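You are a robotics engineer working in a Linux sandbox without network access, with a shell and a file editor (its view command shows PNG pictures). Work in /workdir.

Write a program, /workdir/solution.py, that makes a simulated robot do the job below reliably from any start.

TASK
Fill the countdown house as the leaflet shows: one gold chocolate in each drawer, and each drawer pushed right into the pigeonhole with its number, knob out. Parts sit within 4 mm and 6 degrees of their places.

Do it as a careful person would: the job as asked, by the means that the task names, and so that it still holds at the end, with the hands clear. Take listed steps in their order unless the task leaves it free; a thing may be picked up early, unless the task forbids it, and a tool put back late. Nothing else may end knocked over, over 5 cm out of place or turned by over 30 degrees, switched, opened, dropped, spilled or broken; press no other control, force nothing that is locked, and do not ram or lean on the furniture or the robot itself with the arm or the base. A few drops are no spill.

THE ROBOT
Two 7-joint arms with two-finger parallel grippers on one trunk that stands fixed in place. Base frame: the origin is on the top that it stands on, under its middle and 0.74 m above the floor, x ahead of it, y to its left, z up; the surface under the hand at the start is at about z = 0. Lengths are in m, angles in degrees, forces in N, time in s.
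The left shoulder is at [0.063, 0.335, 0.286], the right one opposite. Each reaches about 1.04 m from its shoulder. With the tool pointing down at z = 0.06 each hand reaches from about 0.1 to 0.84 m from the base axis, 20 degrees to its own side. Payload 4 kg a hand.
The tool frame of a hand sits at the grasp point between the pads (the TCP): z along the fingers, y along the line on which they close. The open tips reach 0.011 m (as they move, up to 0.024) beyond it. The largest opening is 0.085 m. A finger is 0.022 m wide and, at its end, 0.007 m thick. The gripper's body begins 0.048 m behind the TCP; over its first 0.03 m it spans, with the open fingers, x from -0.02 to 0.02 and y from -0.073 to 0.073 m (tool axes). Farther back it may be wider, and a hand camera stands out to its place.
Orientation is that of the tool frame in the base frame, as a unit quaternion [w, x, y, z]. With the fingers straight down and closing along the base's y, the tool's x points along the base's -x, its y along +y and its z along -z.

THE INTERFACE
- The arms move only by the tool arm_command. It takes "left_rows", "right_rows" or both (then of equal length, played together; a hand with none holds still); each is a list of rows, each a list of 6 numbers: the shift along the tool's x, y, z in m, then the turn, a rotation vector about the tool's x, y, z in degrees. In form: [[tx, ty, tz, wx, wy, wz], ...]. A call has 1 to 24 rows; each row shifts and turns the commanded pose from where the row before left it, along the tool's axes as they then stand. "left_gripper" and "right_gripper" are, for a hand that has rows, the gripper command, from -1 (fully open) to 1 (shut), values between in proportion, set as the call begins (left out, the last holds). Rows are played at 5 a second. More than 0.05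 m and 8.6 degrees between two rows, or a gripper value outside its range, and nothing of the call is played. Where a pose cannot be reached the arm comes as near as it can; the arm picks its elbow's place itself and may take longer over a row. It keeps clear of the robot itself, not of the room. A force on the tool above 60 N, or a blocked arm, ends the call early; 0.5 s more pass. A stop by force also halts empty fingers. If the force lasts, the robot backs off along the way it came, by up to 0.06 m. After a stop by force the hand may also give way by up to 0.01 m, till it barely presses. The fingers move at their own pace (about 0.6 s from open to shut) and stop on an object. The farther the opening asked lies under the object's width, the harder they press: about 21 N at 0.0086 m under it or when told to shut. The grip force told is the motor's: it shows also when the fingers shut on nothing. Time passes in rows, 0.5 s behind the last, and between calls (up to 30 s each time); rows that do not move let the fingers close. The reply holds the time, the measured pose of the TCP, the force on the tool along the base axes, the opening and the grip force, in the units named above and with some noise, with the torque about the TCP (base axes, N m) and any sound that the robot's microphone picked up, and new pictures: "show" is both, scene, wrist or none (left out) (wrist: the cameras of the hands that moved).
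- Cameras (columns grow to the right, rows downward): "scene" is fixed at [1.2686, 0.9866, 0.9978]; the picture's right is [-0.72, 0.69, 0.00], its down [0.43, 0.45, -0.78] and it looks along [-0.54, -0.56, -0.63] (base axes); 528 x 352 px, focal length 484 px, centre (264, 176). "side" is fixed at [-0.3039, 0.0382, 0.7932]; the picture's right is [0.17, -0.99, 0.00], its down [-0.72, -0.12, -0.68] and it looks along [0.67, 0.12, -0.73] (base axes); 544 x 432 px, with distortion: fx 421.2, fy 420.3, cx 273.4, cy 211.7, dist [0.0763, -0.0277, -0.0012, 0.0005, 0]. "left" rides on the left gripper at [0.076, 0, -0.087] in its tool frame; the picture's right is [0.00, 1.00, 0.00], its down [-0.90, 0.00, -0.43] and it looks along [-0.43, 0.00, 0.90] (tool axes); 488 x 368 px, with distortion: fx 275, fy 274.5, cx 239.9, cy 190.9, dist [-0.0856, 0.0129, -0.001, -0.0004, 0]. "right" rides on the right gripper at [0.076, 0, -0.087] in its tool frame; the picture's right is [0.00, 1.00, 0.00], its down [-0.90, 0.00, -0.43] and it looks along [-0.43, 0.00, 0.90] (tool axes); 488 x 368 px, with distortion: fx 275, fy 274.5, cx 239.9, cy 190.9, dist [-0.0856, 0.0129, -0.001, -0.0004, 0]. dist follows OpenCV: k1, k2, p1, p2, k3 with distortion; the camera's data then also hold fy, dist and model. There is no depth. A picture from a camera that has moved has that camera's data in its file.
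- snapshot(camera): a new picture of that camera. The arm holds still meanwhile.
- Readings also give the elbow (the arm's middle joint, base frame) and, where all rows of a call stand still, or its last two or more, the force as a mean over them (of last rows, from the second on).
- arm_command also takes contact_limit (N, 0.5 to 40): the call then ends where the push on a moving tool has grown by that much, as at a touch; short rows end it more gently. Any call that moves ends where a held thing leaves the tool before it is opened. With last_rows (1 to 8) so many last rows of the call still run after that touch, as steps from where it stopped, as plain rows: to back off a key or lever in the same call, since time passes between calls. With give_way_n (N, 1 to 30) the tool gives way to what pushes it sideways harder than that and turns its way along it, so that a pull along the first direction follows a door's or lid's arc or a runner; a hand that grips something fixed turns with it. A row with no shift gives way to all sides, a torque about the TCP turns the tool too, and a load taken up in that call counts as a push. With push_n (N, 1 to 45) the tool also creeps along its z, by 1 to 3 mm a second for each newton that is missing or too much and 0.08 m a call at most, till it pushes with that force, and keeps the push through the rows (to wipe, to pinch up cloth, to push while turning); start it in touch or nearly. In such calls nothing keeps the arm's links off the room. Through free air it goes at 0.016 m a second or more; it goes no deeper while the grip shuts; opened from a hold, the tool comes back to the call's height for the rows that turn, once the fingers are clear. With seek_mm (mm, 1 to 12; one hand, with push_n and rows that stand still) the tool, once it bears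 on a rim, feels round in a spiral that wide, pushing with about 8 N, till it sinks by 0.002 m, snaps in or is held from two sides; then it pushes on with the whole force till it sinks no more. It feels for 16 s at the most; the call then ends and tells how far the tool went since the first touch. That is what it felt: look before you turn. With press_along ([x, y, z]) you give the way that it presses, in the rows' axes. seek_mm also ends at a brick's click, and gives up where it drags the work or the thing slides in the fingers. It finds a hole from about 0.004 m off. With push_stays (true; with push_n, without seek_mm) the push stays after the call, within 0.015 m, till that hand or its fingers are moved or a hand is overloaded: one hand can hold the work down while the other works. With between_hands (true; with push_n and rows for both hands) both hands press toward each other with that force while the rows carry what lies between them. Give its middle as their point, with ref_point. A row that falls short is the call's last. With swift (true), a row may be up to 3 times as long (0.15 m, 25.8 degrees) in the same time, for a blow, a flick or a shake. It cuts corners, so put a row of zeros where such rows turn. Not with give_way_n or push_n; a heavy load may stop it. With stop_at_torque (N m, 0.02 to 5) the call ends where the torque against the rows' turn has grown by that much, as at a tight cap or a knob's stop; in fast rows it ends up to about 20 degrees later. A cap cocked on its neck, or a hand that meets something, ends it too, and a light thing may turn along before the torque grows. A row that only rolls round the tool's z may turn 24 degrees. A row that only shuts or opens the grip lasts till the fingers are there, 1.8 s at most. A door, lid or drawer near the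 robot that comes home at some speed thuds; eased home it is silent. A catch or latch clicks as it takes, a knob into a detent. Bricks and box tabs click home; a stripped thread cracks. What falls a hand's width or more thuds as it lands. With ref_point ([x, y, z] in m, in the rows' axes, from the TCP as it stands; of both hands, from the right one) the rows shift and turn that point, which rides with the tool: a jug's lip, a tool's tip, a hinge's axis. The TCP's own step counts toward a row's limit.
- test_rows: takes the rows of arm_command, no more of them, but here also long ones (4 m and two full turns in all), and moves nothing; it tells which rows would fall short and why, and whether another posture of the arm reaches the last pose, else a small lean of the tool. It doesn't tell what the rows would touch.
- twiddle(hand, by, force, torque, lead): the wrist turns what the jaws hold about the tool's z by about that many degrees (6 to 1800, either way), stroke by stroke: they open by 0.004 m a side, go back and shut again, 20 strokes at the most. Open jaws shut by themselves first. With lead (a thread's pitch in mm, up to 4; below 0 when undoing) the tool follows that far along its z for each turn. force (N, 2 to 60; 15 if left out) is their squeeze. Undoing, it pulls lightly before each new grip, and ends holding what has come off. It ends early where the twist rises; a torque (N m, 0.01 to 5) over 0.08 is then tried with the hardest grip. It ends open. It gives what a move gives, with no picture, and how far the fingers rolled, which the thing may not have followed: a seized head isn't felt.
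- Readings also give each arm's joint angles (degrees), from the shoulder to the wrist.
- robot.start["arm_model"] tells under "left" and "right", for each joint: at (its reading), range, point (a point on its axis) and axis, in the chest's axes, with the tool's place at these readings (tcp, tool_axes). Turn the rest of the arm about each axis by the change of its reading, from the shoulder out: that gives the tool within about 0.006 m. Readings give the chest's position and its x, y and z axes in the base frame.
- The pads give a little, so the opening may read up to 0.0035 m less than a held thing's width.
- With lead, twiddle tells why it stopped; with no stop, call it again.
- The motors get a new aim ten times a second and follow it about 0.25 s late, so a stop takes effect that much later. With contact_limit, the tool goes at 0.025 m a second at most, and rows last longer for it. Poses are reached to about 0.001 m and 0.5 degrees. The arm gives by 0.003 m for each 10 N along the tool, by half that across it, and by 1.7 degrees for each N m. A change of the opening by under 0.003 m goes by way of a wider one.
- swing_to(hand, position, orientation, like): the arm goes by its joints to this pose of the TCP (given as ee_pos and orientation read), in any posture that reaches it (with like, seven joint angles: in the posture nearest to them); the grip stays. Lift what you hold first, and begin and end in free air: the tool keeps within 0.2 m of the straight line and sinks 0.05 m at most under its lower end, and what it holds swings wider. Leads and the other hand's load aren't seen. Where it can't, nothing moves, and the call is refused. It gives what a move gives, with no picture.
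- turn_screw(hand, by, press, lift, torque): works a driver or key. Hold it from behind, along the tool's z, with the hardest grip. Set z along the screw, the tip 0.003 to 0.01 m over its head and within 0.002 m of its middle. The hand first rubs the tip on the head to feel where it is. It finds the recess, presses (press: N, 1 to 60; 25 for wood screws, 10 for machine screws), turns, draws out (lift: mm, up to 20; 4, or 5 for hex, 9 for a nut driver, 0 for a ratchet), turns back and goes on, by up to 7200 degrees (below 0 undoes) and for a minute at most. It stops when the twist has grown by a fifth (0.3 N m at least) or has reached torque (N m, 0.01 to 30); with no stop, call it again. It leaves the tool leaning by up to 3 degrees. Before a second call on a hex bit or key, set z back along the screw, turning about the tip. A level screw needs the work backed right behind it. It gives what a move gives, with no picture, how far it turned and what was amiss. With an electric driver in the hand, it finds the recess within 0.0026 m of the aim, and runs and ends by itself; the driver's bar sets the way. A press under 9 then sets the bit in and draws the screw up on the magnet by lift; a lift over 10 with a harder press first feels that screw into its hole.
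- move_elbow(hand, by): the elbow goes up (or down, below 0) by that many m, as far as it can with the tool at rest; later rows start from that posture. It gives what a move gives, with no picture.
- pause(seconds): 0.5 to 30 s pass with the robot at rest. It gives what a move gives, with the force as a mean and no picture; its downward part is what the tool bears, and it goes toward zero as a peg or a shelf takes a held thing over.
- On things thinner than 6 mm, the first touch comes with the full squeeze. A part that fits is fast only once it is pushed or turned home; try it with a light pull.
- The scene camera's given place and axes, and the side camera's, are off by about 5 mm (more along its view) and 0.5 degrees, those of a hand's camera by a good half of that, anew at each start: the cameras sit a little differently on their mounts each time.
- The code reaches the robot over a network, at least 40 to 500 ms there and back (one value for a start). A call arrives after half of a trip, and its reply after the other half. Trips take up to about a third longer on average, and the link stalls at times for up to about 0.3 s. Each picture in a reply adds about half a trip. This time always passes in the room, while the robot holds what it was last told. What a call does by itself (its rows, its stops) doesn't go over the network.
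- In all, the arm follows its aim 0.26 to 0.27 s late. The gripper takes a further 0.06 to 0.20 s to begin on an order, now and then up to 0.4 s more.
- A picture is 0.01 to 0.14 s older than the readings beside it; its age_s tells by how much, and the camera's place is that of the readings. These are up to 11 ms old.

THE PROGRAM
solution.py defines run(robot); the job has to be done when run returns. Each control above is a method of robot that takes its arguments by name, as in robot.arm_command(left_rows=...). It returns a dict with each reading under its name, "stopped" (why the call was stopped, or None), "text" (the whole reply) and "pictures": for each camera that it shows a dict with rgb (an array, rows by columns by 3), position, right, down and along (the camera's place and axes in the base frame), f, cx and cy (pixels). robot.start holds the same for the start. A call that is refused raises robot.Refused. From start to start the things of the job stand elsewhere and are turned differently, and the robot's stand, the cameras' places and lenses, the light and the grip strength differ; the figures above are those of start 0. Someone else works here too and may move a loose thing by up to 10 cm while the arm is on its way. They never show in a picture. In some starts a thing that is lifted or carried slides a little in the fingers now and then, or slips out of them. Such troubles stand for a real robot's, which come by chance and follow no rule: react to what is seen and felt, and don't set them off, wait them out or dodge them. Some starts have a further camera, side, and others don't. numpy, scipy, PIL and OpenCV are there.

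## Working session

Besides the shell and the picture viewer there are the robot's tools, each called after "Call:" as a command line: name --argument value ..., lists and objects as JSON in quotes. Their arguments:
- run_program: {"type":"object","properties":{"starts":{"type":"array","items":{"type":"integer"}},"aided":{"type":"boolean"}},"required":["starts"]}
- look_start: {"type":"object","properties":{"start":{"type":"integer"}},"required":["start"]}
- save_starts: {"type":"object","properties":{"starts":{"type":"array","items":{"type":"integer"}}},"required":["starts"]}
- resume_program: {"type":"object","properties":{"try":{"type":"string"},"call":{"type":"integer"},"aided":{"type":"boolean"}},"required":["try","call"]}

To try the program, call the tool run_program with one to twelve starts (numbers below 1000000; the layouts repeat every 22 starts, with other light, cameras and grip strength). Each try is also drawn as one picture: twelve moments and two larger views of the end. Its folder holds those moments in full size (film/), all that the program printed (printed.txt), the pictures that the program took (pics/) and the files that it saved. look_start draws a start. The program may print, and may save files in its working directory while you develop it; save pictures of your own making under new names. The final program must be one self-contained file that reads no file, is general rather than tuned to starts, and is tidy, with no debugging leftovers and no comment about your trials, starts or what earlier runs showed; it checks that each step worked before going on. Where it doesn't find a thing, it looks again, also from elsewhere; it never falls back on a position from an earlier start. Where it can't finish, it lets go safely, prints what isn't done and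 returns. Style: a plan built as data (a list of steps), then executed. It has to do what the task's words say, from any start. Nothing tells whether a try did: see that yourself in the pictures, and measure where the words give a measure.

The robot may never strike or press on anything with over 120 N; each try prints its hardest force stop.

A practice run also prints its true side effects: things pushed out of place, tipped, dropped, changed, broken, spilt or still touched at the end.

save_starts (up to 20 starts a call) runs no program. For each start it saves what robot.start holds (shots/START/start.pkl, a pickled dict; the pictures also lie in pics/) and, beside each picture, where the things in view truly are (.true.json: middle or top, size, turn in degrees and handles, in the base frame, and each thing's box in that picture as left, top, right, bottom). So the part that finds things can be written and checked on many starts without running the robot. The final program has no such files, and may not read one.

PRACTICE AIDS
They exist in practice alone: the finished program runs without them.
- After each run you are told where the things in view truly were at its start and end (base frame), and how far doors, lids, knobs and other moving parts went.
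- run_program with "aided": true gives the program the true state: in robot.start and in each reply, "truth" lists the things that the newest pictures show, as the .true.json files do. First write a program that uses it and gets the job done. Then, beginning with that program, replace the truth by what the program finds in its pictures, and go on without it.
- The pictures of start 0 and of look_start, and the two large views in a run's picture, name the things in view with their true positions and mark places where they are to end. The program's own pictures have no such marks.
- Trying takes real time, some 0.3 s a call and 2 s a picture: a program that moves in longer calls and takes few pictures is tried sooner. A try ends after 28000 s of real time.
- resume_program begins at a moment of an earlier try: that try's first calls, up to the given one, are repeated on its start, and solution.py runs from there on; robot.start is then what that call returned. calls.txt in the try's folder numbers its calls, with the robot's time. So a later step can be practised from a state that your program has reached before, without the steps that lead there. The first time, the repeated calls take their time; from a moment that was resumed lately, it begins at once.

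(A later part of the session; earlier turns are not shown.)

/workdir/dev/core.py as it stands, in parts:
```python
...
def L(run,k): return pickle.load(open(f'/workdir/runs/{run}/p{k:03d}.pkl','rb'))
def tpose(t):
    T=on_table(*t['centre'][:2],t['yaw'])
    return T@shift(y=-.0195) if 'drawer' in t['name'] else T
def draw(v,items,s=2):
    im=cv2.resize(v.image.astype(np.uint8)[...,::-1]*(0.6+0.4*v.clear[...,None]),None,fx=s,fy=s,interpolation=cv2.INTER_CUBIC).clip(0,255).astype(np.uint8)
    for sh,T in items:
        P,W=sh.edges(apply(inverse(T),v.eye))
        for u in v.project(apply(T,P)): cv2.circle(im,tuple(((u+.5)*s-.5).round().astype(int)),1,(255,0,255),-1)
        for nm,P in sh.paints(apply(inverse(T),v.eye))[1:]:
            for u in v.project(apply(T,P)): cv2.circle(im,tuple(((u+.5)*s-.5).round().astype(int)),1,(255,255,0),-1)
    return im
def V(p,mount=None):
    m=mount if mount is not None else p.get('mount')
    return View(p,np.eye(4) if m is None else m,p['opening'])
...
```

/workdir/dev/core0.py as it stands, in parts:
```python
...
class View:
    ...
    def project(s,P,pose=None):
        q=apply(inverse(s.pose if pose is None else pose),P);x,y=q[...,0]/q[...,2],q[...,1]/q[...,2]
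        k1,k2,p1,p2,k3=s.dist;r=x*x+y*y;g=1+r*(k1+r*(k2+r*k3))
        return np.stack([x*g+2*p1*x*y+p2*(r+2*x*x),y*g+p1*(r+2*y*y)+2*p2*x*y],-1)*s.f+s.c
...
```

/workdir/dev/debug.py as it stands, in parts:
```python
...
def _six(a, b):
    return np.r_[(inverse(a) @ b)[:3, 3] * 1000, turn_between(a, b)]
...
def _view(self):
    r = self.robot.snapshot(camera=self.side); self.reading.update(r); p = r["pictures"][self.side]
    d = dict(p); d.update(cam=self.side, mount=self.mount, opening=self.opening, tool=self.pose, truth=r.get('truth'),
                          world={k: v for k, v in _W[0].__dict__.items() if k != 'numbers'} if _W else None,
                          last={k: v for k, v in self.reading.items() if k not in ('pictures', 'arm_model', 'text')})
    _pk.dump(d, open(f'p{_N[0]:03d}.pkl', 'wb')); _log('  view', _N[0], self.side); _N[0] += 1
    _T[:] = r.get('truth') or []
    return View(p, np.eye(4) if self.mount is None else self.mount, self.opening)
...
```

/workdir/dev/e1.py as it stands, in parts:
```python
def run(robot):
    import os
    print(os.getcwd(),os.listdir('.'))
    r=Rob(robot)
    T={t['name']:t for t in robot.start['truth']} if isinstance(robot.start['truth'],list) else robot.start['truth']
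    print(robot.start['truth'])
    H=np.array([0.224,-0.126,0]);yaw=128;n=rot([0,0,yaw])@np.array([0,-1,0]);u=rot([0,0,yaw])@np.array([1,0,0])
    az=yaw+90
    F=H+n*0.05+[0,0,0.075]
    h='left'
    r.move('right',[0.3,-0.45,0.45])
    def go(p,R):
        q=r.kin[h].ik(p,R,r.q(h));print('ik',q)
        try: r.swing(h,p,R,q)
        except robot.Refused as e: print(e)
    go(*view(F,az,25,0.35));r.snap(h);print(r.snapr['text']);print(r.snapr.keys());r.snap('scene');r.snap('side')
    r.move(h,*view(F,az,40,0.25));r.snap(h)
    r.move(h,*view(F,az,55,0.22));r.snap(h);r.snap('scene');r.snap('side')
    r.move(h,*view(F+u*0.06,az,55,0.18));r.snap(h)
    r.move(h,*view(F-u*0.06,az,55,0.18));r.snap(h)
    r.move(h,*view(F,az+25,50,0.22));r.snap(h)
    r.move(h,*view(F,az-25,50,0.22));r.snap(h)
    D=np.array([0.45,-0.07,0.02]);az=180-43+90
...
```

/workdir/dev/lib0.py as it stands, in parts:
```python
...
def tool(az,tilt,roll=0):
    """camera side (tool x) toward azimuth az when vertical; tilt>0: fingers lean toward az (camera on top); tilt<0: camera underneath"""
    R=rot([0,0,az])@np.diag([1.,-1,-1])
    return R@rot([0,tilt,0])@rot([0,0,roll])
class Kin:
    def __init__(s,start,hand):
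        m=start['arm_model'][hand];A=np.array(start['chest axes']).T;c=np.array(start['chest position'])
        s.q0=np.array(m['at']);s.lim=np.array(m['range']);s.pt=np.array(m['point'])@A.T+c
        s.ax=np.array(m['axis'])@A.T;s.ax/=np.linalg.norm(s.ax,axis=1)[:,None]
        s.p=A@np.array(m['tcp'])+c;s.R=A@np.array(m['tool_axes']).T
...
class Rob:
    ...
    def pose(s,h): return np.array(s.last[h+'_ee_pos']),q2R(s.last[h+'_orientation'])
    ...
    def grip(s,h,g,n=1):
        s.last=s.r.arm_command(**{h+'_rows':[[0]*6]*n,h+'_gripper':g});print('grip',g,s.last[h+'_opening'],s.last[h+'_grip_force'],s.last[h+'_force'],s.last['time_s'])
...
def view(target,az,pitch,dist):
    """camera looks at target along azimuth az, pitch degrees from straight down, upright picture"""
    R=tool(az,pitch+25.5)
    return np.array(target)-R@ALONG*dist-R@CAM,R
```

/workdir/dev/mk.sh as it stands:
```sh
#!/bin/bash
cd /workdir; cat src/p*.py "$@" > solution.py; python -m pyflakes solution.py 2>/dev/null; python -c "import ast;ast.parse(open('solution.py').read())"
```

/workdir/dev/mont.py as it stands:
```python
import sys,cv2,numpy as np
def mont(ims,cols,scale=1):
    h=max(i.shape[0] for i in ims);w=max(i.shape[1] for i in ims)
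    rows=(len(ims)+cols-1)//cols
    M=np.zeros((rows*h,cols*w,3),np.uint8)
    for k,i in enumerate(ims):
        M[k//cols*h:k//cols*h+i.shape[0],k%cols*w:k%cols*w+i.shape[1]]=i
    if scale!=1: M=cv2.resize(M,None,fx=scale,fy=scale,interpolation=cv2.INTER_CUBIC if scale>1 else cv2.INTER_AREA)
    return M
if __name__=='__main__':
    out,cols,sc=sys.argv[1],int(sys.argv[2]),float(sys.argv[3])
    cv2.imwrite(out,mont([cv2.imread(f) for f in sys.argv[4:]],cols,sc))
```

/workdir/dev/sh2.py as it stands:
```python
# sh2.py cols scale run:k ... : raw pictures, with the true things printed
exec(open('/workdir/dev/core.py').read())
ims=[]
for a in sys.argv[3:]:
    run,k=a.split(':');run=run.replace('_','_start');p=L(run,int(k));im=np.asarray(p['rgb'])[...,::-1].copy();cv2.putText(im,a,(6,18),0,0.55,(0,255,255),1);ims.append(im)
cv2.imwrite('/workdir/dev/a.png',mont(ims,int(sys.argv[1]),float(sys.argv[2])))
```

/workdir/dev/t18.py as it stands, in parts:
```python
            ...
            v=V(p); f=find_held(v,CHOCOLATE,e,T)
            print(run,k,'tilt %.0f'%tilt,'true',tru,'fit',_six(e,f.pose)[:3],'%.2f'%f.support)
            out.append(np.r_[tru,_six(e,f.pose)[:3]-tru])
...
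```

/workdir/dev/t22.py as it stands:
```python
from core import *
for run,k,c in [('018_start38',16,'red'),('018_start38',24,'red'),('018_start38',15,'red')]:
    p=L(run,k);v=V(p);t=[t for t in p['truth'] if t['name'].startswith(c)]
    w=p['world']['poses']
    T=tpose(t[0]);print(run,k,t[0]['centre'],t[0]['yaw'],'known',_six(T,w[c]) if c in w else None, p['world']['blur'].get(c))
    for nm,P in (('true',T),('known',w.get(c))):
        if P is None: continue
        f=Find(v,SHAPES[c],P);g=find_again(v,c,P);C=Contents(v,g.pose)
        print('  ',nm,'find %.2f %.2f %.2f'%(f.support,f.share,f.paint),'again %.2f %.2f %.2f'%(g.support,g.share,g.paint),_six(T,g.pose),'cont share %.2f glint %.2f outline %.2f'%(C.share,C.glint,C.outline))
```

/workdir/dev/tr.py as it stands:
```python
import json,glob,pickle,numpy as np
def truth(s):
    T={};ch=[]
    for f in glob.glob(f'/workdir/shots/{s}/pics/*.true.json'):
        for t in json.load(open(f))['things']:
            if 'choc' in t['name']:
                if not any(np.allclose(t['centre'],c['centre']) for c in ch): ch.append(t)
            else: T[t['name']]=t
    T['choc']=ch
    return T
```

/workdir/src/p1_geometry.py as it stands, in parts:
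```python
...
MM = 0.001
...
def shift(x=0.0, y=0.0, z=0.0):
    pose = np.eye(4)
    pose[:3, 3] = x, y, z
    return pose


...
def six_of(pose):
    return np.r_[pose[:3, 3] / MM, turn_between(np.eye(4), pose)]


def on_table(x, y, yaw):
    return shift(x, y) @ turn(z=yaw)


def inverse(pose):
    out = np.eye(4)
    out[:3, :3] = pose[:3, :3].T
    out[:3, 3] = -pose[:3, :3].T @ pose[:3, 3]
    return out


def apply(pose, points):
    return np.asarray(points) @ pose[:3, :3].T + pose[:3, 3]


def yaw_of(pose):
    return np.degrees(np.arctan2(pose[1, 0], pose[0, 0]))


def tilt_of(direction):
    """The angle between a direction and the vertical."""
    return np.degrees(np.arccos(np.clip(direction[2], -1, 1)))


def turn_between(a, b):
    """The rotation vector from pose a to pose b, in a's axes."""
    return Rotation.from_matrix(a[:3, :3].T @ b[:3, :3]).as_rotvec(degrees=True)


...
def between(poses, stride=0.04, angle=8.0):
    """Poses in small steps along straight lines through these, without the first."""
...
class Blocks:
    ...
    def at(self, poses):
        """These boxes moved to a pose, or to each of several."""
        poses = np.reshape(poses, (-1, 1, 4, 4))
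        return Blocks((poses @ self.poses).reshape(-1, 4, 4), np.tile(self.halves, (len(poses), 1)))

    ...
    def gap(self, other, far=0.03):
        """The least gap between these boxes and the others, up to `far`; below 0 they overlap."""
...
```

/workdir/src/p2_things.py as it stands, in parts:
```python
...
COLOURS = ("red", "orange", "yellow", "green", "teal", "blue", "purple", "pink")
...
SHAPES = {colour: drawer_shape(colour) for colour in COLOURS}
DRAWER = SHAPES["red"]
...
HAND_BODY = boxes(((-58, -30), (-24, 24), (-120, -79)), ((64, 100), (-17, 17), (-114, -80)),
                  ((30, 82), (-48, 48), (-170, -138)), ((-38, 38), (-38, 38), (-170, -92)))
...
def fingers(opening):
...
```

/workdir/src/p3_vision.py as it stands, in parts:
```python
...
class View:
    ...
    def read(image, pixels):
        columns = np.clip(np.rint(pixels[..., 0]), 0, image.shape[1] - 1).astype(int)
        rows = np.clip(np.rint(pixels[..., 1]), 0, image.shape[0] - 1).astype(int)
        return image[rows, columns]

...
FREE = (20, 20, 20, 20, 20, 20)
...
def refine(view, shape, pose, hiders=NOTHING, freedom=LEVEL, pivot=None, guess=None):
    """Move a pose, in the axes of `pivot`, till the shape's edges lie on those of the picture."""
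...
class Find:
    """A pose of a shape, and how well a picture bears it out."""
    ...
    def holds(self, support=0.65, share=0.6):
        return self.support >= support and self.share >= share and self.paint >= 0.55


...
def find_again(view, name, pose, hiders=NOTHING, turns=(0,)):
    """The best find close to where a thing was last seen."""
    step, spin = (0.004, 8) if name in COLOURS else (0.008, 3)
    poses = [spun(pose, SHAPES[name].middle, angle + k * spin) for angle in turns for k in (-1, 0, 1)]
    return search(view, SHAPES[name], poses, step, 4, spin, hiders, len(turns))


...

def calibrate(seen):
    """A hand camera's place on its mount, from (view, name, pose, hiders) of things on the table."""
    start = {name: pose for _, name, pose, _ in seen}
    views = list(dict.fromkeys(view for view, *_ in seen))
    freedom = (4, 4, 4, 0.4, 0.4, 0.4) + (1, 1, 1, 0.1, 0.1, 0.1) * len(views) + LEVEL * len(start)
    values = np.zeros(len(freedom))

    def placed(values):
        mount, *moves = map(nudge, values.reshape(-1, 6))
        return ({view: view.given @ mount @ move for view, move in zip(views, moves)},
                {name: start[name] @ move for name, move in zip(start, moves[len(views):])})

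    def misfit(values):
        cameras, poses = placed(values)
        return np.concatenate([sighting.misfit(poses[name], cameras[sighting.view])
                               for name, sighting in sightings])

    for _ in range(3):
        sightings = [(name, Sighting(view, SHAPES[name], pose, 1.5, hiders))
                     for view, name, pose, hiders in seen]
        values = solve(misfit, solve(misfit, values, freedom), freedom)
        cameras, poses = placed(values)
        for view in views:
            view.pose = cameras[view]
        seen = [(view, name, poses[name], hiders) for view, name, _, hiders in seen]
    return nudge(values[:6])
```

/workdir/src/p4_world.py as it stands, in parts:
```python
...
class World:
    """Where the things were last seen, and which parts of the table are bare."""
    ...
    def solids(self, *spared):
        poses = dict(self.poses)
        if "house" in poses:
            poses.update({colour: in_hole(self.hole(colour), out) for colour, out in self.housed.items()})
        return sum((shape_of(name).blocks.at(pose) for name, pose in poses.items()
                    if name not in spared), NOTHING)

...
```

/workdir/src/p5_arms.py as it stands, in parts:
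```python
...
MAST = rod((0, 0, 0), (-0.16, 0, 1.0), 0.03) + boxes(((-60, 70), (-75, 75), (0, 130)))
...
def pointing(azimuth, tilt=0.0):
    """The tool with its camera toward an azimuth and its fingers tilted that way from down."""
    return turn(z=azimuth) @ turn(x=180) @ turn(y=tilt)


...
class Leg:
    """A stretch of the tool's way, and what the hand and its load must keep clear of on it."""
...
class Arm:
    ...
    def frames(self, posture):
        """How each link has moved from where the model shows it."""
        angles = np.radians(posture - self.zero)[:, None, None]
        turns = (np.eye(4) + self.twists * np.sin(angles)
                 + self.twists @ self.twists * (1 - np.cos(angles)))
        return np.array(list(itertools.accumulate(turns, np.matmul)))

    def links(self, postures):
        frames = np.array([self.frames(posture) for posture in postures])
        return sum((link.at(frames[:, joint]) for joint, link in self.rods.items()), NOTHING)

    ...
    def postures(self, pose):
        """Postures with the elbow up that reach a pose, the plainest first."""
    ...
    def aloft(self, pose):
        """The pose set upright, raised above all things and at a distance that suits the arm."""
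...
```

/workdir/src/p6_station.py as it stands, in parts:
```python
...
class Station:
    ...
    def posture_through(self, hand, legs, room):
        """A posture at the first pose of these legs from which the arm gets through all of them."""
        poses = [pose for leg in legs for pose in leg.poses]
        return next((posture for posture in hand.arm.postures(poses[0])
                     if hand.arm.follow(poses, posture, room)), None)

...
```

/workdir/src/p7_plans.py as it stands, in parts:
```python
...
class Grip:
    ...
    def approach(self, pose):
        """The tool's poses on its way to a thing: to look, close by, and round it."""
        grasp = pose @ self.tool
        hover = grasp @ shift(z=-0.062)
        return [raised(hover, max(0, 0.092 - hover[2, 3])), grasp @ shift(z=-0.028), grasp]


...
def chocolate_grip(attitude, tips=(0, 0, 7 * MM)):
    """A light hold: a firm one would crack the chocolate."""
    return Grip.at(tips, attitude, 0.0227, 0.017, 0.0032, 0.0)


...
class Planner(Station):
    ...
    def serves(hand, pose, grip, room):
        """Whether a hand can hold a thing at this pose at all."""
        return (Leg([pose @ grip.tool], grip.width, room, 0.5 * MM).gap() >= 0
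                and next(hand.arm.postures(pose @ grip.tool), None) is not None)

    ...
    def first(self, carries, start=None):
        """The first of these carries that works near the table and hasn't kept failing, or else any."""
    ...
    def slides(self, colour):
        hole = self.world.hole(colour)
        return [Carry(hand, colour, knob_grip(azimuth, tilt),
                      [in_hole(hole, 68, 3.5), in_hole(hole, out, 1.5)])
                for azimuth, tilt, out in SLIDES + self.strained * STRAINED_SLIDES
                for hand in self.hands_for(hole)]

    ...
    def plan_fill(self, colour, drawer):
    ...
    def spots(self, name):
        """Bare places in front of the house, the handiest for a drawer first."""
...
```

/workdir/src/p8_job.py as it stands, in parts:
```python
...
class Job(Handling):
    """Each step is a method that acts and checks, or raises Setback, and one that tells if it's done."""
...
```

```bash
cd /workdir/dev && export OMP_NUM_THREADS=1 && sed -i 's/^from core import \*/exec(open("\/workdir\/dev\/core.py").read())/' t22.py && python t22.py
```

```text
018_start38 16 [0.373, 0.258, 0.021] -173.0 known [-0.33  0.4   0.    0.    0.   -0.34] 0.0006377173110322733
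   true find 0.46 1.00 1.00 again 0.56 1.00 1.00 [ 0.03  0.5   0.    0.    0.   -0.17] cont share 1.00 glint 1.44 outline 0.58
   known find 0.53 1.00 1.00 again 0.47 1.00 1.00 [-2.54 -0.18  0.    0.    0.   -3.63] cont share 1.00 glint 1.44 outline 0.58
018_start38 24 [0.373, 0.258, 0.021] -173.0 known [ 0.82 -0.22  0.    0.    0.   -0.69] 0.0006575408033626629
   true find 0.38 1.00 1.00 again 0.64 1.00 1.00 [-1.1   0.48  0.    0.    0.   -0.33] cont share 1.00 glint 1.49 outline 0.59
   known find 0.41 1.00 1.00 again 0.57 1.00 1.00 [-0.8  -0.01  0.    0.    0.   -0.11] cont share 1.00 glint 1.49 outline 0.58
018_start38 15 [0.373, 0.258, 0.021] -174.0 known [-0.55 -1.06  0.    0.    0.    0.39] 0.0007138124475470572
   true find 0.47 1.00 1.00 again 0.45 1.00 1.00 [-0.16 -0.23  0.    0.    0.    0.4 ] cont share 1.00 glint 0.37 outline 0.19
   known find 0.45 1.00 1.00 again 0.56 1.00 1.00 [0.   0.4  0.   0.   0.   0.66] cont share 1.00 glint 0.37 outline 0.17
```

```bash
cd /workdir/dev && export OMP_NUM_THREADS=1 && cat > t22.py <<'EOF'
exec(open("/workdir/dev/core.py").read())
ims=[]
for run,k,c in [('018_start38',16,'red'),('018_start38',79,'orange')]:
    p=L(run,k);v=V(p);t=[t for t in p['truth'] if t['name'].startswith(c)]
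    T=tpose(t[0]); print(p['cam'],six_of(p['mount']), p.get('age_s'))
    F=refine(v,SHAPES[c],T,freedom=FREE); print(_six(T,F),Find(v,SHAPES[c],F).support, Find(v,SHAPES[c],T).support)
    im=draw(v,[(SHAPES[c],T)],4); u=v.project(apply(T,DRAWER.middle))*4
    ims.append(im[max(0,int(u[1])-300):int(u[1])+300,int(u[0])-330:int(u[0])+330])
cv2.imwrite('a.png',mont(ims,2,1))
import os
for d in sorted(os.listdir('/workdir/runs')):
    if d[:3] in('013','018'):
        ms={}
        for k in range(8,60):
            if os.path.exists(f'/workdir/runs/{d}/p{k:03d}.pkl'):
                p=L(d,k)
                if p['mount'] is not None: ms[p['cam']]=six_of(p['mount'])
        print(d,ms)
EOF
python t22.py
```

```text
right [-0.87  1.11  4.97  0.07 -0.01 -0.01] 0.021
[ 0.44 -0.58  4.72 -0.33 -0.17 -0.25] 0.925 0.4625
right [-0.87  1.11  4.97  0.07 -0.01 -0.01] 0.035
[-2.3  -0.79 -0.84 -0.89  3.48  0.21] 0.75 0.475
013_start1 {'right': array([ 1.96,  1.03,  3.35, -0.18,  0.04,  0.03]), 'left': array([-0.4 , -1.35,  1.46, -0.29,  0.05,  0.07])}
013_start13 {'right': array([ 4.56, -2.12, -0.19, -0.11, -0.21, -0.03]), 'left': array([ 1.58, -3.49, -2.43, -0.07,  0.12,  0.01])}
013_start2 {'right': array([ 1.44, -2.49,  1.63, -0.13, -0.16, -0.03]), 'left': array([-0.26, -3.09, -0.93, -0.21,  0.04,  0.13])}
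013_start3 {'right': array([ 1.15,  0.14,  1.72, -0.08,  0.12,  0.02]), 'left': array([-0.09,  2.43, -1.83, -0.27, -0.06, -0.03])}
013_start4 {'right': array([-0.1 , -5.45,  6.63, -0.27,  0.48,  0.1 ]), 'left': array([-0.31, -0.62, -2.6 , -0.09, -0.01,  0.  ])}
013_start6 {'right': array([ 1.42,  0.8 , -0.27, -0.29, -0.12, -0.03]), 'left': array([ 0.48,  0.86,  0.62, -0.  , -0.27,  0.19])}
018_start10 {'right': array([ 2.26, -3.23, -0.17, -0.07,  0.17,  0.06]), 'left': array([-0.7 ,  5.27,  6.87,  0.12,  0.  , -0.03])}
018_start11 {'right': array([ 1.41, -1.76,  3.56, -0.25, -0.22, -0.06])}
018_start22 {'left': array([ 0.6 , -1.26,  1.8 , -0.21,  0.29,  0.06]), 'right': array([ 3.79,  2.66, -0.02,  0.04, -0.09, -0.01])}
018_start38 {'left': array([ 2.28, -0.36, -3.94, -0.04, -0.14, -0.02]), 'right': array([-0.87,  1.11,  4.97,  0.07, -0.01, -0.01])}
018_start5 {'right': array([-0.09, -0.75,  1.13, -0.03, -0.12, -0.  ]), 'left': array([ 1.64,  0.61, -5.27, -0.13,  0.13,  0.03])}
018_start8 {'right': array([ 2.04, -0.71,  4.78, -0.07,  0.06,  0.02]), 'left': array([-0.28,  0.08,  1.37, -0.21, -0.02, -0.02])}
```

View /workdir/dev/a.png

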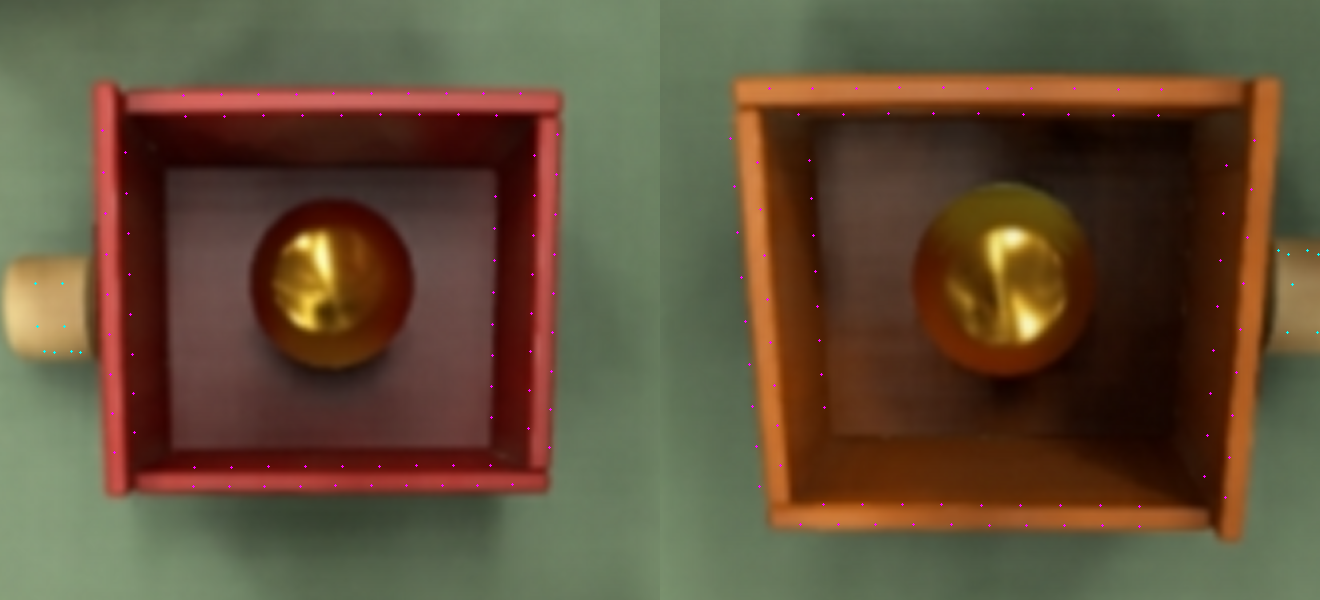

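```bash
cd /workdir/dev && export OMP_NUM_THREADS=1 && cat > t23.py <<'EOF'
exec(open("/workdir/dev/core.py").read())
import os
def views(d):
    k=0
    while os.path.exists(f'/workdir/runs/{d}/p{k:03d}.pkl'): yield k,L(d,k); k+=1
for d in sorted(os.listdir('/workdir/runs')):
    if d[:3] in('013','018'):
        R={'left':[],'right':[]};M={}
        for k,p in views(d):
            if p['mount'] is None or len(R[p['cam']])>=8: continue
            v=None
            for t in p['truth'] or []:
                if 'drawer' in t['name'] and t['centre'][2]<0.022 and np.linalg.norm(np.array(t['centre'])-p['position'])<0.2:
                    v=v or V(p);c=t['name'].split()[0];T=tpose(t)
                    if Find(v,SHAPES[c],T).share<0.9: continue
                    F=max((Find(v,SHAPES[c],refine(v,SHAPES[c],T@shift(z=z*MM),freedom=(20,20,20,0,0,20))) for z in (-5,0,5)),key=lambda f:f.support)
                    e=v.pose[:3,:3].T@(F.pose-T)[:3,3]*1000
                    R[p['cam']].append(np.r_[e,F.support]);M[p['cam']]=six_of(p['mount'])
        for h in R:
            if R[h]: print(d,h,len(R[h]),'mount',M[h][:3].round(1),'err in cam axes',np.median(R[h],axis=0).round(1),'sd',np.std(R[h],axis=0).round(1))
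EOF
python t23.py
```

```text
013_start1 right 9 mount [2.  1.  3.4] err in cam axes [-0.2  0.2 -0.4  1. ] sd [0.5 0.4 0.8 0. ]
013_start13 left 8 mount [ 1.6 -3.5 -2.4] err in cam axes [ 0.6 -0.3 -0.1  1. ] sd [0.3 0.2 0.3 0. ]
013_start13 right 8 mount [ 4.6 -2.1 -0.2] err in cam axes [-1.1  1.  -0.1  1. ] sd [0.5 0.3 0.2 0. ]
013_start2 left 2 mount [-0.3 -3.1 -0.9] err in cam axes [ 0.  -0.4  0.3  1. ] sd [0.  0.1 0.  0. ]
013_start2 right 8 mount [ 1.4 -2.5  1.6] err in cam axes [ 0.7 -0.7 -1.   1. ] sd [1.  0.3 0.3 0. ]
013_start3 left 3 mount [-0.1  2.4 -1.8] err in cam axes [-0.2 -0.7  0.5  0.9] sd [0.2 0.3 0.2 0.1]
013_start3 right 8 mount [1.1 0.1 1.7] err in cam axes [0.3 0.6 0.4 1. ] sd [0.5 0.6 0.6 0. ]
013_start4 right 8 mount [-0.1 -5.5  6.6] err in cam axes [-0.4 -1.4 -0.9  1. ] sd [0.9 1.  2.9 0.2]
013_start6 right 8 mount [ 1.4  0.8 -0.3] err in cam axes [ 1.1 -0.2  0.2  1. ] sd [0.6 1.6 3.2 0. ]
018_start10 right 8 mount [ 2.3 -3.2 -0.2] err in cam axes [ 0.2  0.4 -0.5  1. ] sd [0.4 0.6 2.2 0.1]
018_start11 right 8 mount [ 1.4 -1.8  3.6] err in cam axes [ 0.7  0.3 -1.1  1. ] sd [0.3 0.8 2.  0.1]
018_start22 left 8 mount [ 0.6 -1.3  1.8] err in cam axes [-0.5  0.3 -0.6  1. ] sd [0.3 0.1 0.3 0. ]
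018_start22 right 8 mount [ 3.8  2.7 -0. ] err in cam axes [ 0.7  0.4 -2.3  0.9] sd [0.8 1.1 2.5 0.1]
018_start38 left 8 mount [ 2.3 -0.4 -3.9] err in cam axes [-0.3 -0.3 -0.9  1. ] sd [0.8 0.4 3.3 0.1]
018_start38 right 8 mount [-0.9  1.1  5. ] err in cam axes [-0.5  1.2 -4.2  1. ] sd [1.  0.6 2.  0.2]
018_start5 right 5 mount [-0.1 -0.8  1.1] err in cam axes [-1.   0.1 -1.1  1. ] sd [0.8 0.4 0.2 0. ]
018_start8 left 1 mount [-0.3  0.1  1.4] err in cam axes [-0.6 -0.2 -0.5  1. ] sd [0. 0. 0. 0.]
018_start8 right 8 mount [ 2.  -0.7  4.8] err in cam axes [ 0.2 -0.8 -1.8  0.9] sd [0.6 0.6 3.8 0.1]
```

```bash
cd /workdir/dev && export OMP_NUM_THREADS=1 && cat > t24.py <<'EOF'
exec(open("/workdir/dev/core.py").read())
def find_free(view, shape, pose, hiders):
    starts=[shift(*view.pose[:3,2]*d*MM)@pose for d in (0,-5,5,-10,10)]
    return max((Find(view,shape,refine(view,shape,s,hiders,(20,20,20,0,0,20)),hiders) for s in starts),key=lambda f:f.support)
import inspect
src=open('/workdir/src/p3_vision.py').read(); src=src[src.index('def calibrate'):]
exec(src.replace('start = {name: pose for','start = {name: on_table(*pose[:2, 3], yaw_of(pose)) for').replace('(4, 4, 4, 0.4','(4, 4, 8, 0.4').replace('def calibrate','def cal2'))
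for d,h,tz in [('018_start38','right',9.2),('018_start22','right',2.3),('018_start8','right',6.6),('018_start38','left',-3),('018_start11','right',4.7),('013_start4','right',7.5),('013_start2','right',2.6),('018_start5','right',2.2),('013_start13','right',-.1)]:
    seen=[];seen0=[]
    for k in range(9):
        p=L(d,k)
        if p['cam']!=h or p['mount'] is not None: continue
        v=V(p);v0=V(p);w=World();w.poses=dict(L(d,k+1)['world']['poses'])
        for name,pose in w.poses.items():
            hid=w.solids(name)
            if name in COLOURS+('house',) and Find(v,SHAPES[name],pose,hid).share>0.5:
                f=find_again(v,name,pose,hid)
                if f.holds(.65,.5): seen0.append((v0,name,f.pose,hid))
                g=find_free(v,SHAPES[name],f.pose,hid)
                if g.holds(.65,.5): seen.append((v,name,g.pose,hid))
    print(d,h,'want z',tz,len({id(s[0]) for s in seen}),len(seen0),len(seen),six_of(calibrate(seen0)),six_of(cal2(seen)))
EOF
python t24.py
```

```text
018_start38 right want z 9.2 4 6 7 [-0.87  1.11  4.97  0.07 -0.01 -0.01] [-0.76  0.95  6.45  0.15 -0.03 -0.  ]
018_start22 right want z 2.3 4 9 9 [ 3.79  2.66 -0.02  0.04 -0.09 -0.01] [ 3.78  2.66 -0.03  0.04 -0.08 -0.01]
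018_start8 right want z 6.6 4 16 17 [ 2.04 -0.71  4.78 -0.07  0.06  0.02] [ 2.34 -0.46  5.35 -0.01  0.02  0.01]
018_start38 left want z -3 4 18 18 [ 2.28 -0.36 -3.94 -0.04 -0.14 -0.02] [ 2.24 -0.4  -3.98 -0.05 -0.14 -0.02]
018_start11 right want z 4.7 4 16 16 [ 1.41 -1.76  3.56 -0.25 -0.22 -0.06] [ 0.85 -1.68  4.4  -0.23 -0.07 -0.02]
013_start4 right want z 7.5 4 20 21 [-0.09 -5.44  6.66 -0.27  0.48  0.1 ] [ 0.16 -4.9   7.66 -0.16  0.44  0.09]
013_start2 right want z 2.6 4 16 16 [ 1.44 -2.49  1.62 -0.13 -0.16 -0.03] [ 1.44 -2.49  1.68 -0.13 -0.16 -0.03]
018_start5 right want z 2.2 4 13 13 [-0.09 -0.75  1.13 -0.03 -0.12 -0.  ] [-0.12 -0.74  1.16 -0.03 -0.11 -0.  ]
013_start13 right want z -0.1 4 16 16 [ 4.58 -2.08 -0.18 -0.1  -0.22 -0.03] [ 4.56 -2.11 -0.18 -0.11 -0.21 -0.03]
```

```bash
cd /workdir && grep -h "^house" runs/018_start*/log.txt | python -c "
import sys,numpy as np
R=np.array([l.replace('[',' ').replace(']',' ').split()[1:] for l in sys.stdin],float)
np.set_printoptions(suppress=True,precision=2,linewidth=150)
print(len(R),np.percentile(R[:,6],[0,2,5,10,25,50,100]));print(R[R[:,6]<0.76])"; grep -h -A1 "^depth" runs/018_start*/log.txt | grep depth | cut -c1-60 | head -50; grep -h "^pushed\|^gauge" runs/018_start11/log.txt runs/018_start22/log.txt | cut -c1-60 | paste -sd' '
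```

```text
133 [0.68 0.71 0.73 0.81 0.88 0.93 1.  ]
[[-1.6  -6.2  -1.7  -1.3   1.    2.    0.75  0.39  1.  ]
 [ 1.6   1.6  -2.5  -0.7  -0.3  -1.4   0.73  0.36  1.  ]
 [-1.5  -2.   -1.6  -1.3   1.1   1.6   0.71  0.37  1.  ]
 [ 0.5  -0.5   1.3  -0.1  -0.5  -0.1   0.73  0.49  1.  ]
 [ 0.9  -0.6   1.3   0.3   0.1   0.1   0.68  0.74  1.  ]
 [ 3.3   1.1  -4.2  -1.    1.    0.2   0.74  0.31  1.  ]
 [-0.1   0.1   0.7   0.3  -0.    0.1   0.74  0.77  1.  ]
 [-0.1   0.2   1.1   0.2   0.1  -0.1   0.69  0.57  1.  ]
 [-1.4   1.4  -2.1  -0.    0.2   0.    0.7   0.17  1.  ]
 [-9.1   7.7  -2.4  -0.8  -0.3   0.6   0.72  0.36  1.  ]]
depth [-0.3 -0.2  1.4 -0.3 -0.1 -0. ]
depth [ -0.5 -11.8   1.6  -0.1   0.2   0.1]
depth [ -0.7 -12.1   1.    0.    0.3  -0. ]
depth [ -0.7 -19.8   1.7   0.2   0.3  -0.2]
depth [  0.8 -19.6   0.7  -0.1  -0.1  -0. ]
depth [ -0.7 -12.5   1.3  -0.   -0.   -0. ]
depth [  0.6 -11.3   2.1   0.2  -0.2   0.1]
depth [ -0.3 -19.2   2.   -0.2   0.4   0. ]
depth [ 0.4  0.6  2.1  0.  -0.2 -0.1]
depth [  0.4 -11.9   0.7   0.1  -0.1  -0.1]
depth [  0.7 -57.7   4.2   0.2   0.1   0.3]
depth [  0.2 -19.7   2.6   0.2   0.    0.3]
depth [ 0.1  0.7  1.7  0.3  0.2 -0.3]
depth [-0.1  0.7  1.4 -0.1 -0.1  0. ]
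depth [ -0.1 -11.7   2.2   0.1   0.   -0. ]
depth [ -0.  -25.9   1.8  -0.3  -0.1   0.1]
depth [-0.  -6.   2.1  0.1  0.   0.1]
depth [-0.6  0.4  1.2 -0.1 -0.1  0.3]
depth [ 0.6  0.9  2.4 -0.1 -0.2 -0.2]
depth [-0.9  1.5  0.9 -0.3  0.1  0.2]
depth [ 0.6  0.5  0.8 -0.2 -0.1 -0.1]
depth [  0.5 -19.8   1.9   0.3   0.1  -0.1]
depth [-0.7  1.   1.5  0.1 -0.1  0.1]
depth [ 0.7  0.7  1.7 -0.1  0.1 -0.1]
depth [-0.7  0.4  1.6 -0.3 -0.1 -0. ]
depth [ 0.6  0.6  1.9  0.  -0.3  0. ]
depth [ 1.  -7.2  1.9  0.3 -0.  -0.1]
depth [ 0.2  1.2  1.4 -0.2 -0.2 -0.1]
depth [ 0.6 -5.9  2.1 -0.3 -0.1  0.4]
gauge red 20 pushed [ 0.6  1.5  0.1  0.1  0.1 -0.3] gauge red -1 gauge orange 20 pushed [0.8 0.9 0.5 0.1 0.1 0.1] gauge orange 1 gauge yellow None pushed [ 0.1  2.8 -0.   0.1 -0.3 -0. ] gauge yellow None gauge green 11 pushed [-1.3  0.9 -0.4 -0.1 -0.   0. ] gauge green -1 gauge teal None pushed [-1.6  0.9  1.4 -0.   0.4  0. ] gauge teal None gauge blue -1 gauge purple 12 pushed [-0.4  1.1  0.9 -0.   0.   0.1] gauge purple -1 gauge pink None pushed [ 0.  -0.8 -0.2 -0.1  0.1 -0.1] gauge pink 0 gauge red 0 pushed [0.7 1.9 0.8 0.4 0.2 0.1] gauge red -1 gauge orange -1 gauge yellow 12 pushed [ 0.   0.9 -1.6 -0.4 -0.1  0.2] gauge yellow -1 gauge green None pushed [-0.  -7.4  1.  -0.5  0.2  0.3] gauge green None pushed [ 0.4  2.1 -0.5 -0.  -0.2 -0.1] gauge green None gauge teal 5 pushed [-0.9  1.3  0.9 -0.1  0.  -0. ] gauge teal 1 gauge blue None gauge purple 4
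```

```bash
cd /workdir/dev && cat t8.py; ls ../shots | paste -sd' '; python sh2.py 2 1 018_22:108 018_22:109 018_22:3 018_22:8; sed -n 835,850p ../runs/018_start22/log.txt | cut -c1-180
```

```text
exec(open('/workdir/dev/core.py').read())
class R: pass
def setup(s):
    r=R();r.start=pickle.load(open(f'../shots/{s}/start.pkl','rb'));j=Job(r);w=j.world;T=truth(s)
    v=View(r.start['pictures']['scene']);w.observe(v);off=shift(*np.mean([(tpose(T[c+' little drawer'])-w.poses[c])[:3,3] for c in COLOURS if c in w.poses],0));w.poses['leaflet']=off@w.poses['leaflet']
    ch=[off@w.poses.pop(n) for n in w.chocolates()]
    if len(ch)<8:
        C=np.array([t['centre'] for t in T['choc']]);ch=[shift(*c[:2],.004) for c in list(C)+[C[6]+C[3]-C[2]]]
    for n,t in T.items():
        if n!='choc': w.note(n.split()[0].replace('countdown','house'),tpose(t),0)
    for i,P in enumerate(ch): w.note(f'chocolate {i}',P,0)
    cells=np.argwhere(np.ones(CELLS));P=np.c_[cells*CELL+CORNER,np.zeros(len(cells))];C=np.array([c[:3,3] for c in ch])
    v.pose=off@v.pose
    hid=(w.solids()+j.robot_blocks()).grown(.008).hide(P,v.eye);tab=v.read(cv2.morphologyEx(v.paint('table'),cv2.MORPH_CLOSE,np.ones((5,5))),v.project(P))>0
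    ty=min((90,135,180),key=lambda a:abs(wrap(a-yaw_of(w.poses['leaflet']))));n=turn(z=ty)[:3,1]
    D=np.array([w.poses[c][:3,3] for c in COLOURS])
    w.bare.flat[:]=(np.linalg.norm(P[:,None]-C,axis=2).min(1)>.045)&np.where(hid,P@n>(D@n).min()-.04,tab)
    return j
if __name__=='__main__':
  for s in map(int,sys.argv[1:]):
    j=setup(s);w=j.world;out=f'{s}:'
    for c in COLOURS:
      t=time.process_time();out+=' | '
      try:
        for _ in range(5):
            k=j.planned(lambda:j.plan_staging(c,_>0),'NOFETCH')
            if not k: break
            j.busy=k.hand;w.poses[c]=k.ending[-1];out+='F%s%.0f/%.0f/%.0f%s '%(k.hand.side[0],k.grip.width*1000,k.grip.cost,k.height*100,'!'*j.strained)
        k=j.planned(lambda:j.plan_fill(c,w.poses[c]),'NOFILL');j.busy=k.hand;w.forget(k.name);out+='C%s%.0f/%.0f%s '%(k.hand.side[0],np.degrees(np.arccos(-k.grip.tool[2,2])),k.height*100,'!'*j.strained)
        k=j.planned(lambda:j.first(j.slides(c)),'NOSLIDE');j.busy=k.hand;w.forget(c);w.housed[c]=max(3,-(inverse(w.hole(c))@k.ending[-1])[1,3]*1000);out+='S%s%.0f/%.0f%s '%(k.hand.side[0],np.degrees(np.arccos(-k.grip.tool[2,2])),k.height*100,'!'*j.strained)
        h,g,_,_=j.planned(lambda:j.plan_push(c),'NOPUSH');out+='P%s%.0f%s '%(h.side[0],np.degrees(np.arccos(-g.tool[2,2])),'!'*j.strained);w.housed[c]=0
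      except Setback as e: out+=str(e);w.forget(c)
      out+='%.0fs'%(time.process_time()-t)
    print(out,flush=True)
0 1 10 11 12 13 14 15 16 17 18 19 2 20 21 22 23 24 25 3 4 44 45 5 6 7 8 9
          err [-2.1  0.4 -4.7 -0.3 -0.1 -0. ] 3
depth [ 0.6  0.9  2.4 -0.1 -0.2 -0.2]
    1285.4s cpu 218 left 2 [359.2 148.7  65.3] [-52.  70. -56. 131.  -6.  12. 111.]  open 22.5 0N [-1.2, 0.6, -0.2]  
    1287.4s cpu 218 left 6 [358.2 199.  101. ] [-61.  64. -58. 129.  -5.  25. 110.]  open 22.5 0N [0.6, 0.0, -0.5]  
          err [0.3 1.  0.3 0.  0.  0. ] 
  view 109 left
house [-1.2 -1.5  1.4  0.1  0.1  0.1] 0.9322916666666666 0.6530612244897959 1.0
gauge purple 4
STEP have the pink drawer at hand
SETBACK the pink drawer can't be fetched
    1304.8s cpu 231 left 12 [356.8 453.9 339.6] [-83.   7. -65.  97.   6.  80. 106.]  open 22.5 0N [0.0, 0.3, 0.1]  
          err [-1.3  1.2  0.4  0.2  0.2 -0.2] 
  view 110 left
STEP have the pink drawer at hand
SETBACK the pink drawer can't be fetched
  view 111 left
```

View /workdir/runs/018_start22/film.png

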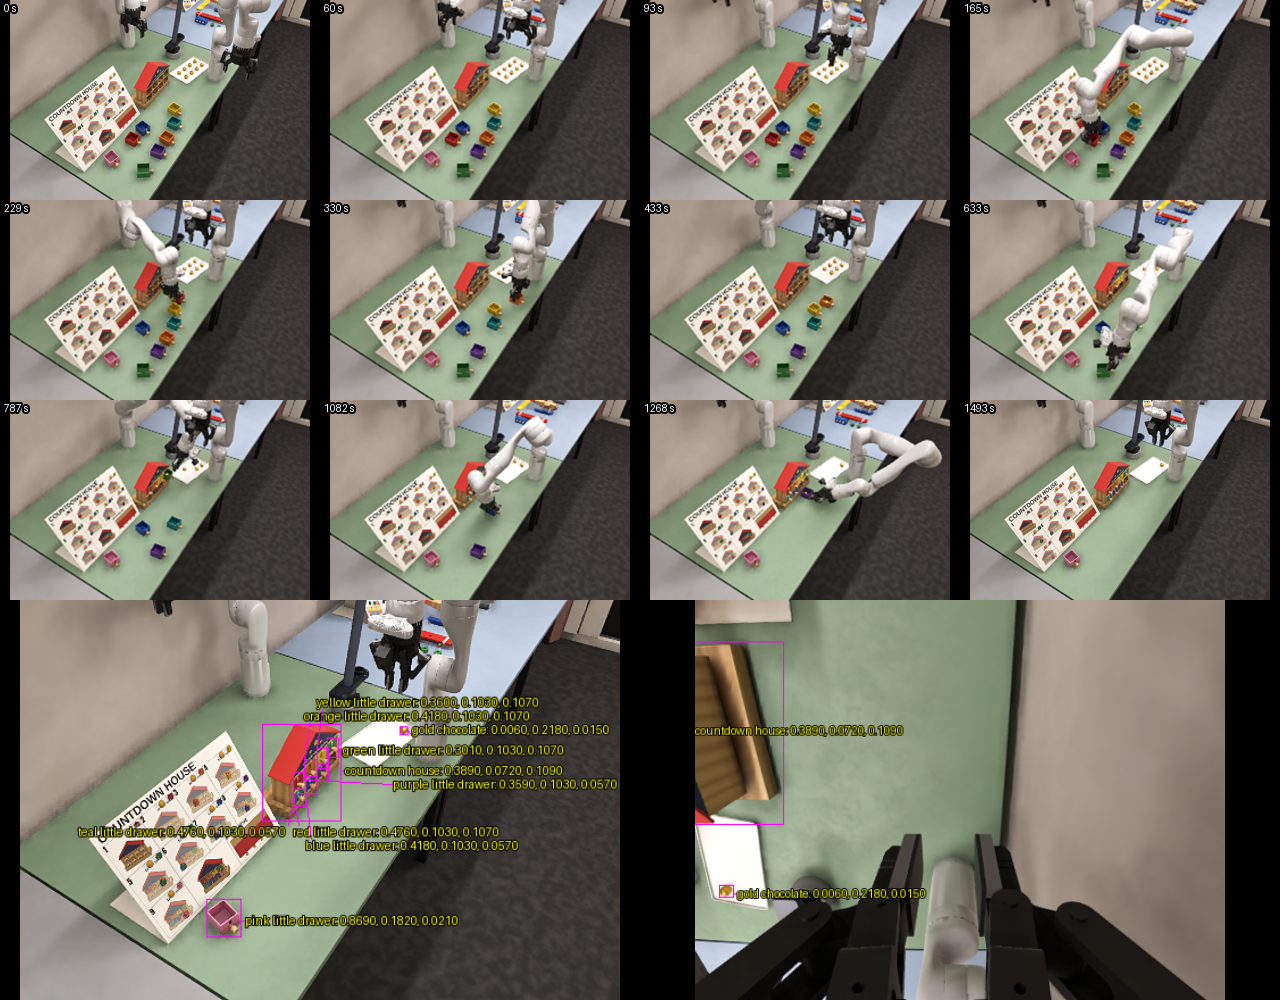

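```bash
cd /workdir/dev && export OMP_NUM_THREADS=1 && grep -n " 37[0-9]\.\| 36[0-9]\." ../runs/018_start22/calls.txt | cut -c1-250 | head -5; cat > rp.py <<'EOF'
exec(open('/workdir/dev/core.py').read())
class R: pass
def replay(run,k):
    """A Job in the state that it had just before view k."""
    s=int(run.split('start')[1]);p=L(run,k);r=R()
    import os
    r.start=pickle.load(open(f'/workdir/shots/{s if os.path.exists(f"/workdir/shots/{s}") else s%22}/start.pkl','rb'))
    j=Job(r);j.hands[0].reading.update(p['last'])
    for n,v in p['world'].items():
        if isinstance(v,dict): getattr(j.world,n).update(v)
        else: setattr(j.world,n,v)
    j.busy=j.hands[p['cam']=='right'];j.surveyed=True
    return j
EOF
cat > t25.py <<'EOF'
exec(open('/workdir/dev/rp.py').read())
j=replay('018_start22',110);w=j.world
print({n:p[:3,3] for n,p in w.poses.items()})
h=j.hands[1];idle=j.hands[0].arm
print('parked',idle.parked, idle.points[:4], idle.range.T)
for q in ([79,36,-28,73,22,77,-109],[79,36,-28,72,22,78,-109],[79,34,-32,58,17,92,-107],[94,36,7,101,14,44,-99],[98,42,9,89,11,48,-92],[96,47,9,91,11,41,-92]):
    q=np.array(q,float);T=h.arm.frames(q)[6]@h.arm.tool
    hand=(HAND_BODY+fingers(.04)).at(T);links=h.arm.links([q])
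    print(T[:3,3]*1000,'tilt %.0f'%tilt_of(-T[:3,2]),[['%.0f'%(1000*a.gap(b,0.2)) for b in (idle.column,idle.links([idle.parked]),MAST)] for a in (hand,links)])
EOF
python t25.py
```

```text
111:111 360.4 s arm_command
112:112 365.6 s swing_to
113:113 372.0 s swing_to
114:114 373.5 s arm_command
115:115 375.7 s arm_command
{'house': array([0.39, 0.07, 0.  ]), 'leaflet': array([0.78, 0.11, 0.  ]), 'pink': array([0.88, 0.2 , 0.  ]), 'chocolate 0': array([0.01, 0.22, 0.  ])}
parked [-0.06  4.04  1.23 76.06 -0.09 99.9   1.25] [[0.06 0.33 0.16]
 [0.06 0.34 0.29]
 [0.11 0.35 0.49]
 [0.16 0.34 0.69]] [[-175. -126. -175.    2. -175. -117. -175.]
 [ 175.  126.  175.  145.  175.  117.  175.]]
[ 49.65 196.6  239.92] tilt 6 [['12', '34', '103'], ['79', '21', '66']]
[ 51.31 198.08 245.06] tilt 6 [['11', '29', '110'], ['84', '19', '67']]
[ 18.02 198.09 340.48] tilt 0 [['32', '21', '108'], ['181', '28', '71']]
[138.03 130.79  96.  ] tilt 14 [['73', '199', '34'], ['82', '75', '45']]
[111.21 200.91  93.41] tilt 14 [['4', '175', '54'], ['23', '48', '22']]
[127.58 198.93  39.9 ] tilt 14 [['8', '200', '51'], ['22', '84', '21']]
```

```bash
cd /workdir/dev && export OMP_NUM_THREADS=1 && cat > t25.py <<'EOF'
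exec(open('/workdir/dev/rp.py').read())
j=replay('018_start22',110);w=j.world
P=w.poses['chocolate 0'];print(P[:3,3])
for h in j.hands:
    h.arm.margin=5
    room=j.room(h,'chocolate 0')
    for tilt in (0,14,-14,26,-26,38,-38):
        s=''
        for az in range(0,360,20):
            g=chocolate_grip(pointing(az,tilt));ap=g.approach(P)
            legs=[Leg([h.arm.aloft(ap[0]),ap[0]],.04,room,.008),Leg(ap,.04,room)]
            s+= 'h' if legs[1].gap()<0 else 'r' if next(h.arm.postures(ap[-1]),None) is None else 'a' if legs[0].gap()<0 else 'p' if j.posture_through(h,legs,room) is None else '+'
        print(h.side,'%3d'%tilt,s)
EOF
python t25.py
```

```text
[0.01 0.22 0.  ]
left   0 hhhhhhhhhhhhhhhhhh
left  14 hhhhhhhhhhhhhhhhhh
left -14 hhhhhhhhhhrrrrrrrh
left  26 rrraarrrrhhhhhhhhh
left -26 hhhhhhhhhrrrhhhhrr
left  38 ++phhhh+rhhhhhhhhh
left -38 hhhhhhhhh++phhhh+r
right   0 hhhhhhhhhhhhhhhhhh
right  14 hhhhhhhhhhhhhhhhhh
right -14 hhhhhhhhhh++aa+++h
right  26 ppaaaa+++hhhhhhhhh
right -26 hhhhhhhhhppahhhh++
right  38 p+phhhh++hhhhhhhhh
right -38 hhhhhhhhhp+phhhh++
```

```bash
cd /workdir/dev && export OMP_NUM_THREADS=1 && cat > t25.py <<'EOF'
exec(open('/workdir/dev/rp.py').read())
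j=replay('018_start22',110);w=j.world
j.strained=True
for h in j.hands: h.arm.margin=5
c='pink';S=list(j.spots(c));print(len(S))
sl=j.slides(c);print([(k.hand.side[0],int(tilt_of(-k.grip.tool[:3,2])),[j.serves(k.hand,p,k.grip,j.room(k.hand,c)) for p in k.ending]) for k in sl])
for P in S[:60:4]:
    t=time.time();k=j.first(sl,P);f=j.plan_fill(c,P)
    print(P[:2,3],'%.0f'%yaw_of(P),k and (k.hand.side,k.height),f and (f.hand.side,f.height),'%.1fs'%(time.time()-t))
im=(w.bare*255).astype(np.uint8);cv2.imwrite('a.png',cv2.resize(im,None,fx=4,fy=4,interpolation=0))
EOF
python t25.py
```

```text
459
[('l', 54, [True, False]), ('r', 54, [False, False]), ('l', 47, [False, False]), ('r', 47, [False, False]), ('l', 41, [False, False]), ('r', 41, [False, False]), ('l', 35, [False, False]), ('r', 35, [False, True]), ('l', 25, [False, False]), ('r', 25, [True, True]), ('l', 19, [False, False]), ('r', 19, [True, True]), ('l', 17, [False, False]), ('r', 17, [True, True])]
[0.33 0.28] 180 None ('right', 0.056) 0.5s
[0.3  0.28] -145 None ('right', 0.056) 0.5s
[0.36 0.26] 180 None ('right', 0.056) 1.5s
[0.36 0.3 ] 180 None ('right', 0.056) 0.5s
[0.33 0.34] 180 None ('right', 0.056) 0.7s
[0.36 0.32] 180 None ('right', 0.056) 0.5s
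[0.3  0.32] -145 None ('right', 0.056) 0.4s
[0.3  0.36] 180 None None 0.3s
[0.39 0.3 ] 180 None ('right', 0.02) 1.6s
[0.36 0.26] -145 None None 1.0s
[0.27 0.32] -145 None ('right', 0.056) 0.4s
[0.33 0.26] -110 ('right', 0.02) None 0.2s
[0.36 0.24] 145 None None 1.0s
[0.24 0.3 ] 145 None ('right', 0.02) 0.6s
[0.36 0.36] 180 None ('right', 0.056) 1.0s
```

```bash
cd /workdir && python - <<'EOF'
import pickle,json
s=pickle.load(open('shots/22/start.pkl','rb'))
d={k:s[k] for k in ('arm_model','chest position','chest axes')}
open('dev/e10.py','w').write('''
_S=%r
def run(robot):
    robot.start={**_S,**robot.start}
    job=Job(robot);h=job.hands[1];print(h.pose[:3,3],h.posture,job.hands[0].posture)
    def test(goal,label):
        steps=[h.pose]+between([h.pose,goal],0.02)
        steps=steps[::max(1,len(steps)//20)]+[goal]
        rows=[np.r_[(inverse(a)@b)[:3,3],turn_between(a,b)].tolist() for a,b in zip(steps,steps[1:])][:24]
        r=robot.test_rows(right_rows=rows);print(label,len(rows),r['text'][:420].replace('\\n',' | '))
    az=yaw_of(h.pose);print(az)
    for x,y,t in ((.059,.207,14),(.059,.207,-14),(.059,.207,0),(.059,.19,0),(.059,.17,0)):
        g=chocolate_grip(pointing(az,t));test(g.approach(shift(x,y,.004))[0],(x,y,t))
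''' % json.loads(json.dumps(d,default=lambda a:a.tolist())))
EOF
dev/mk.sh dev/debug.py dev/e10.py
```

```text
(no output)
```

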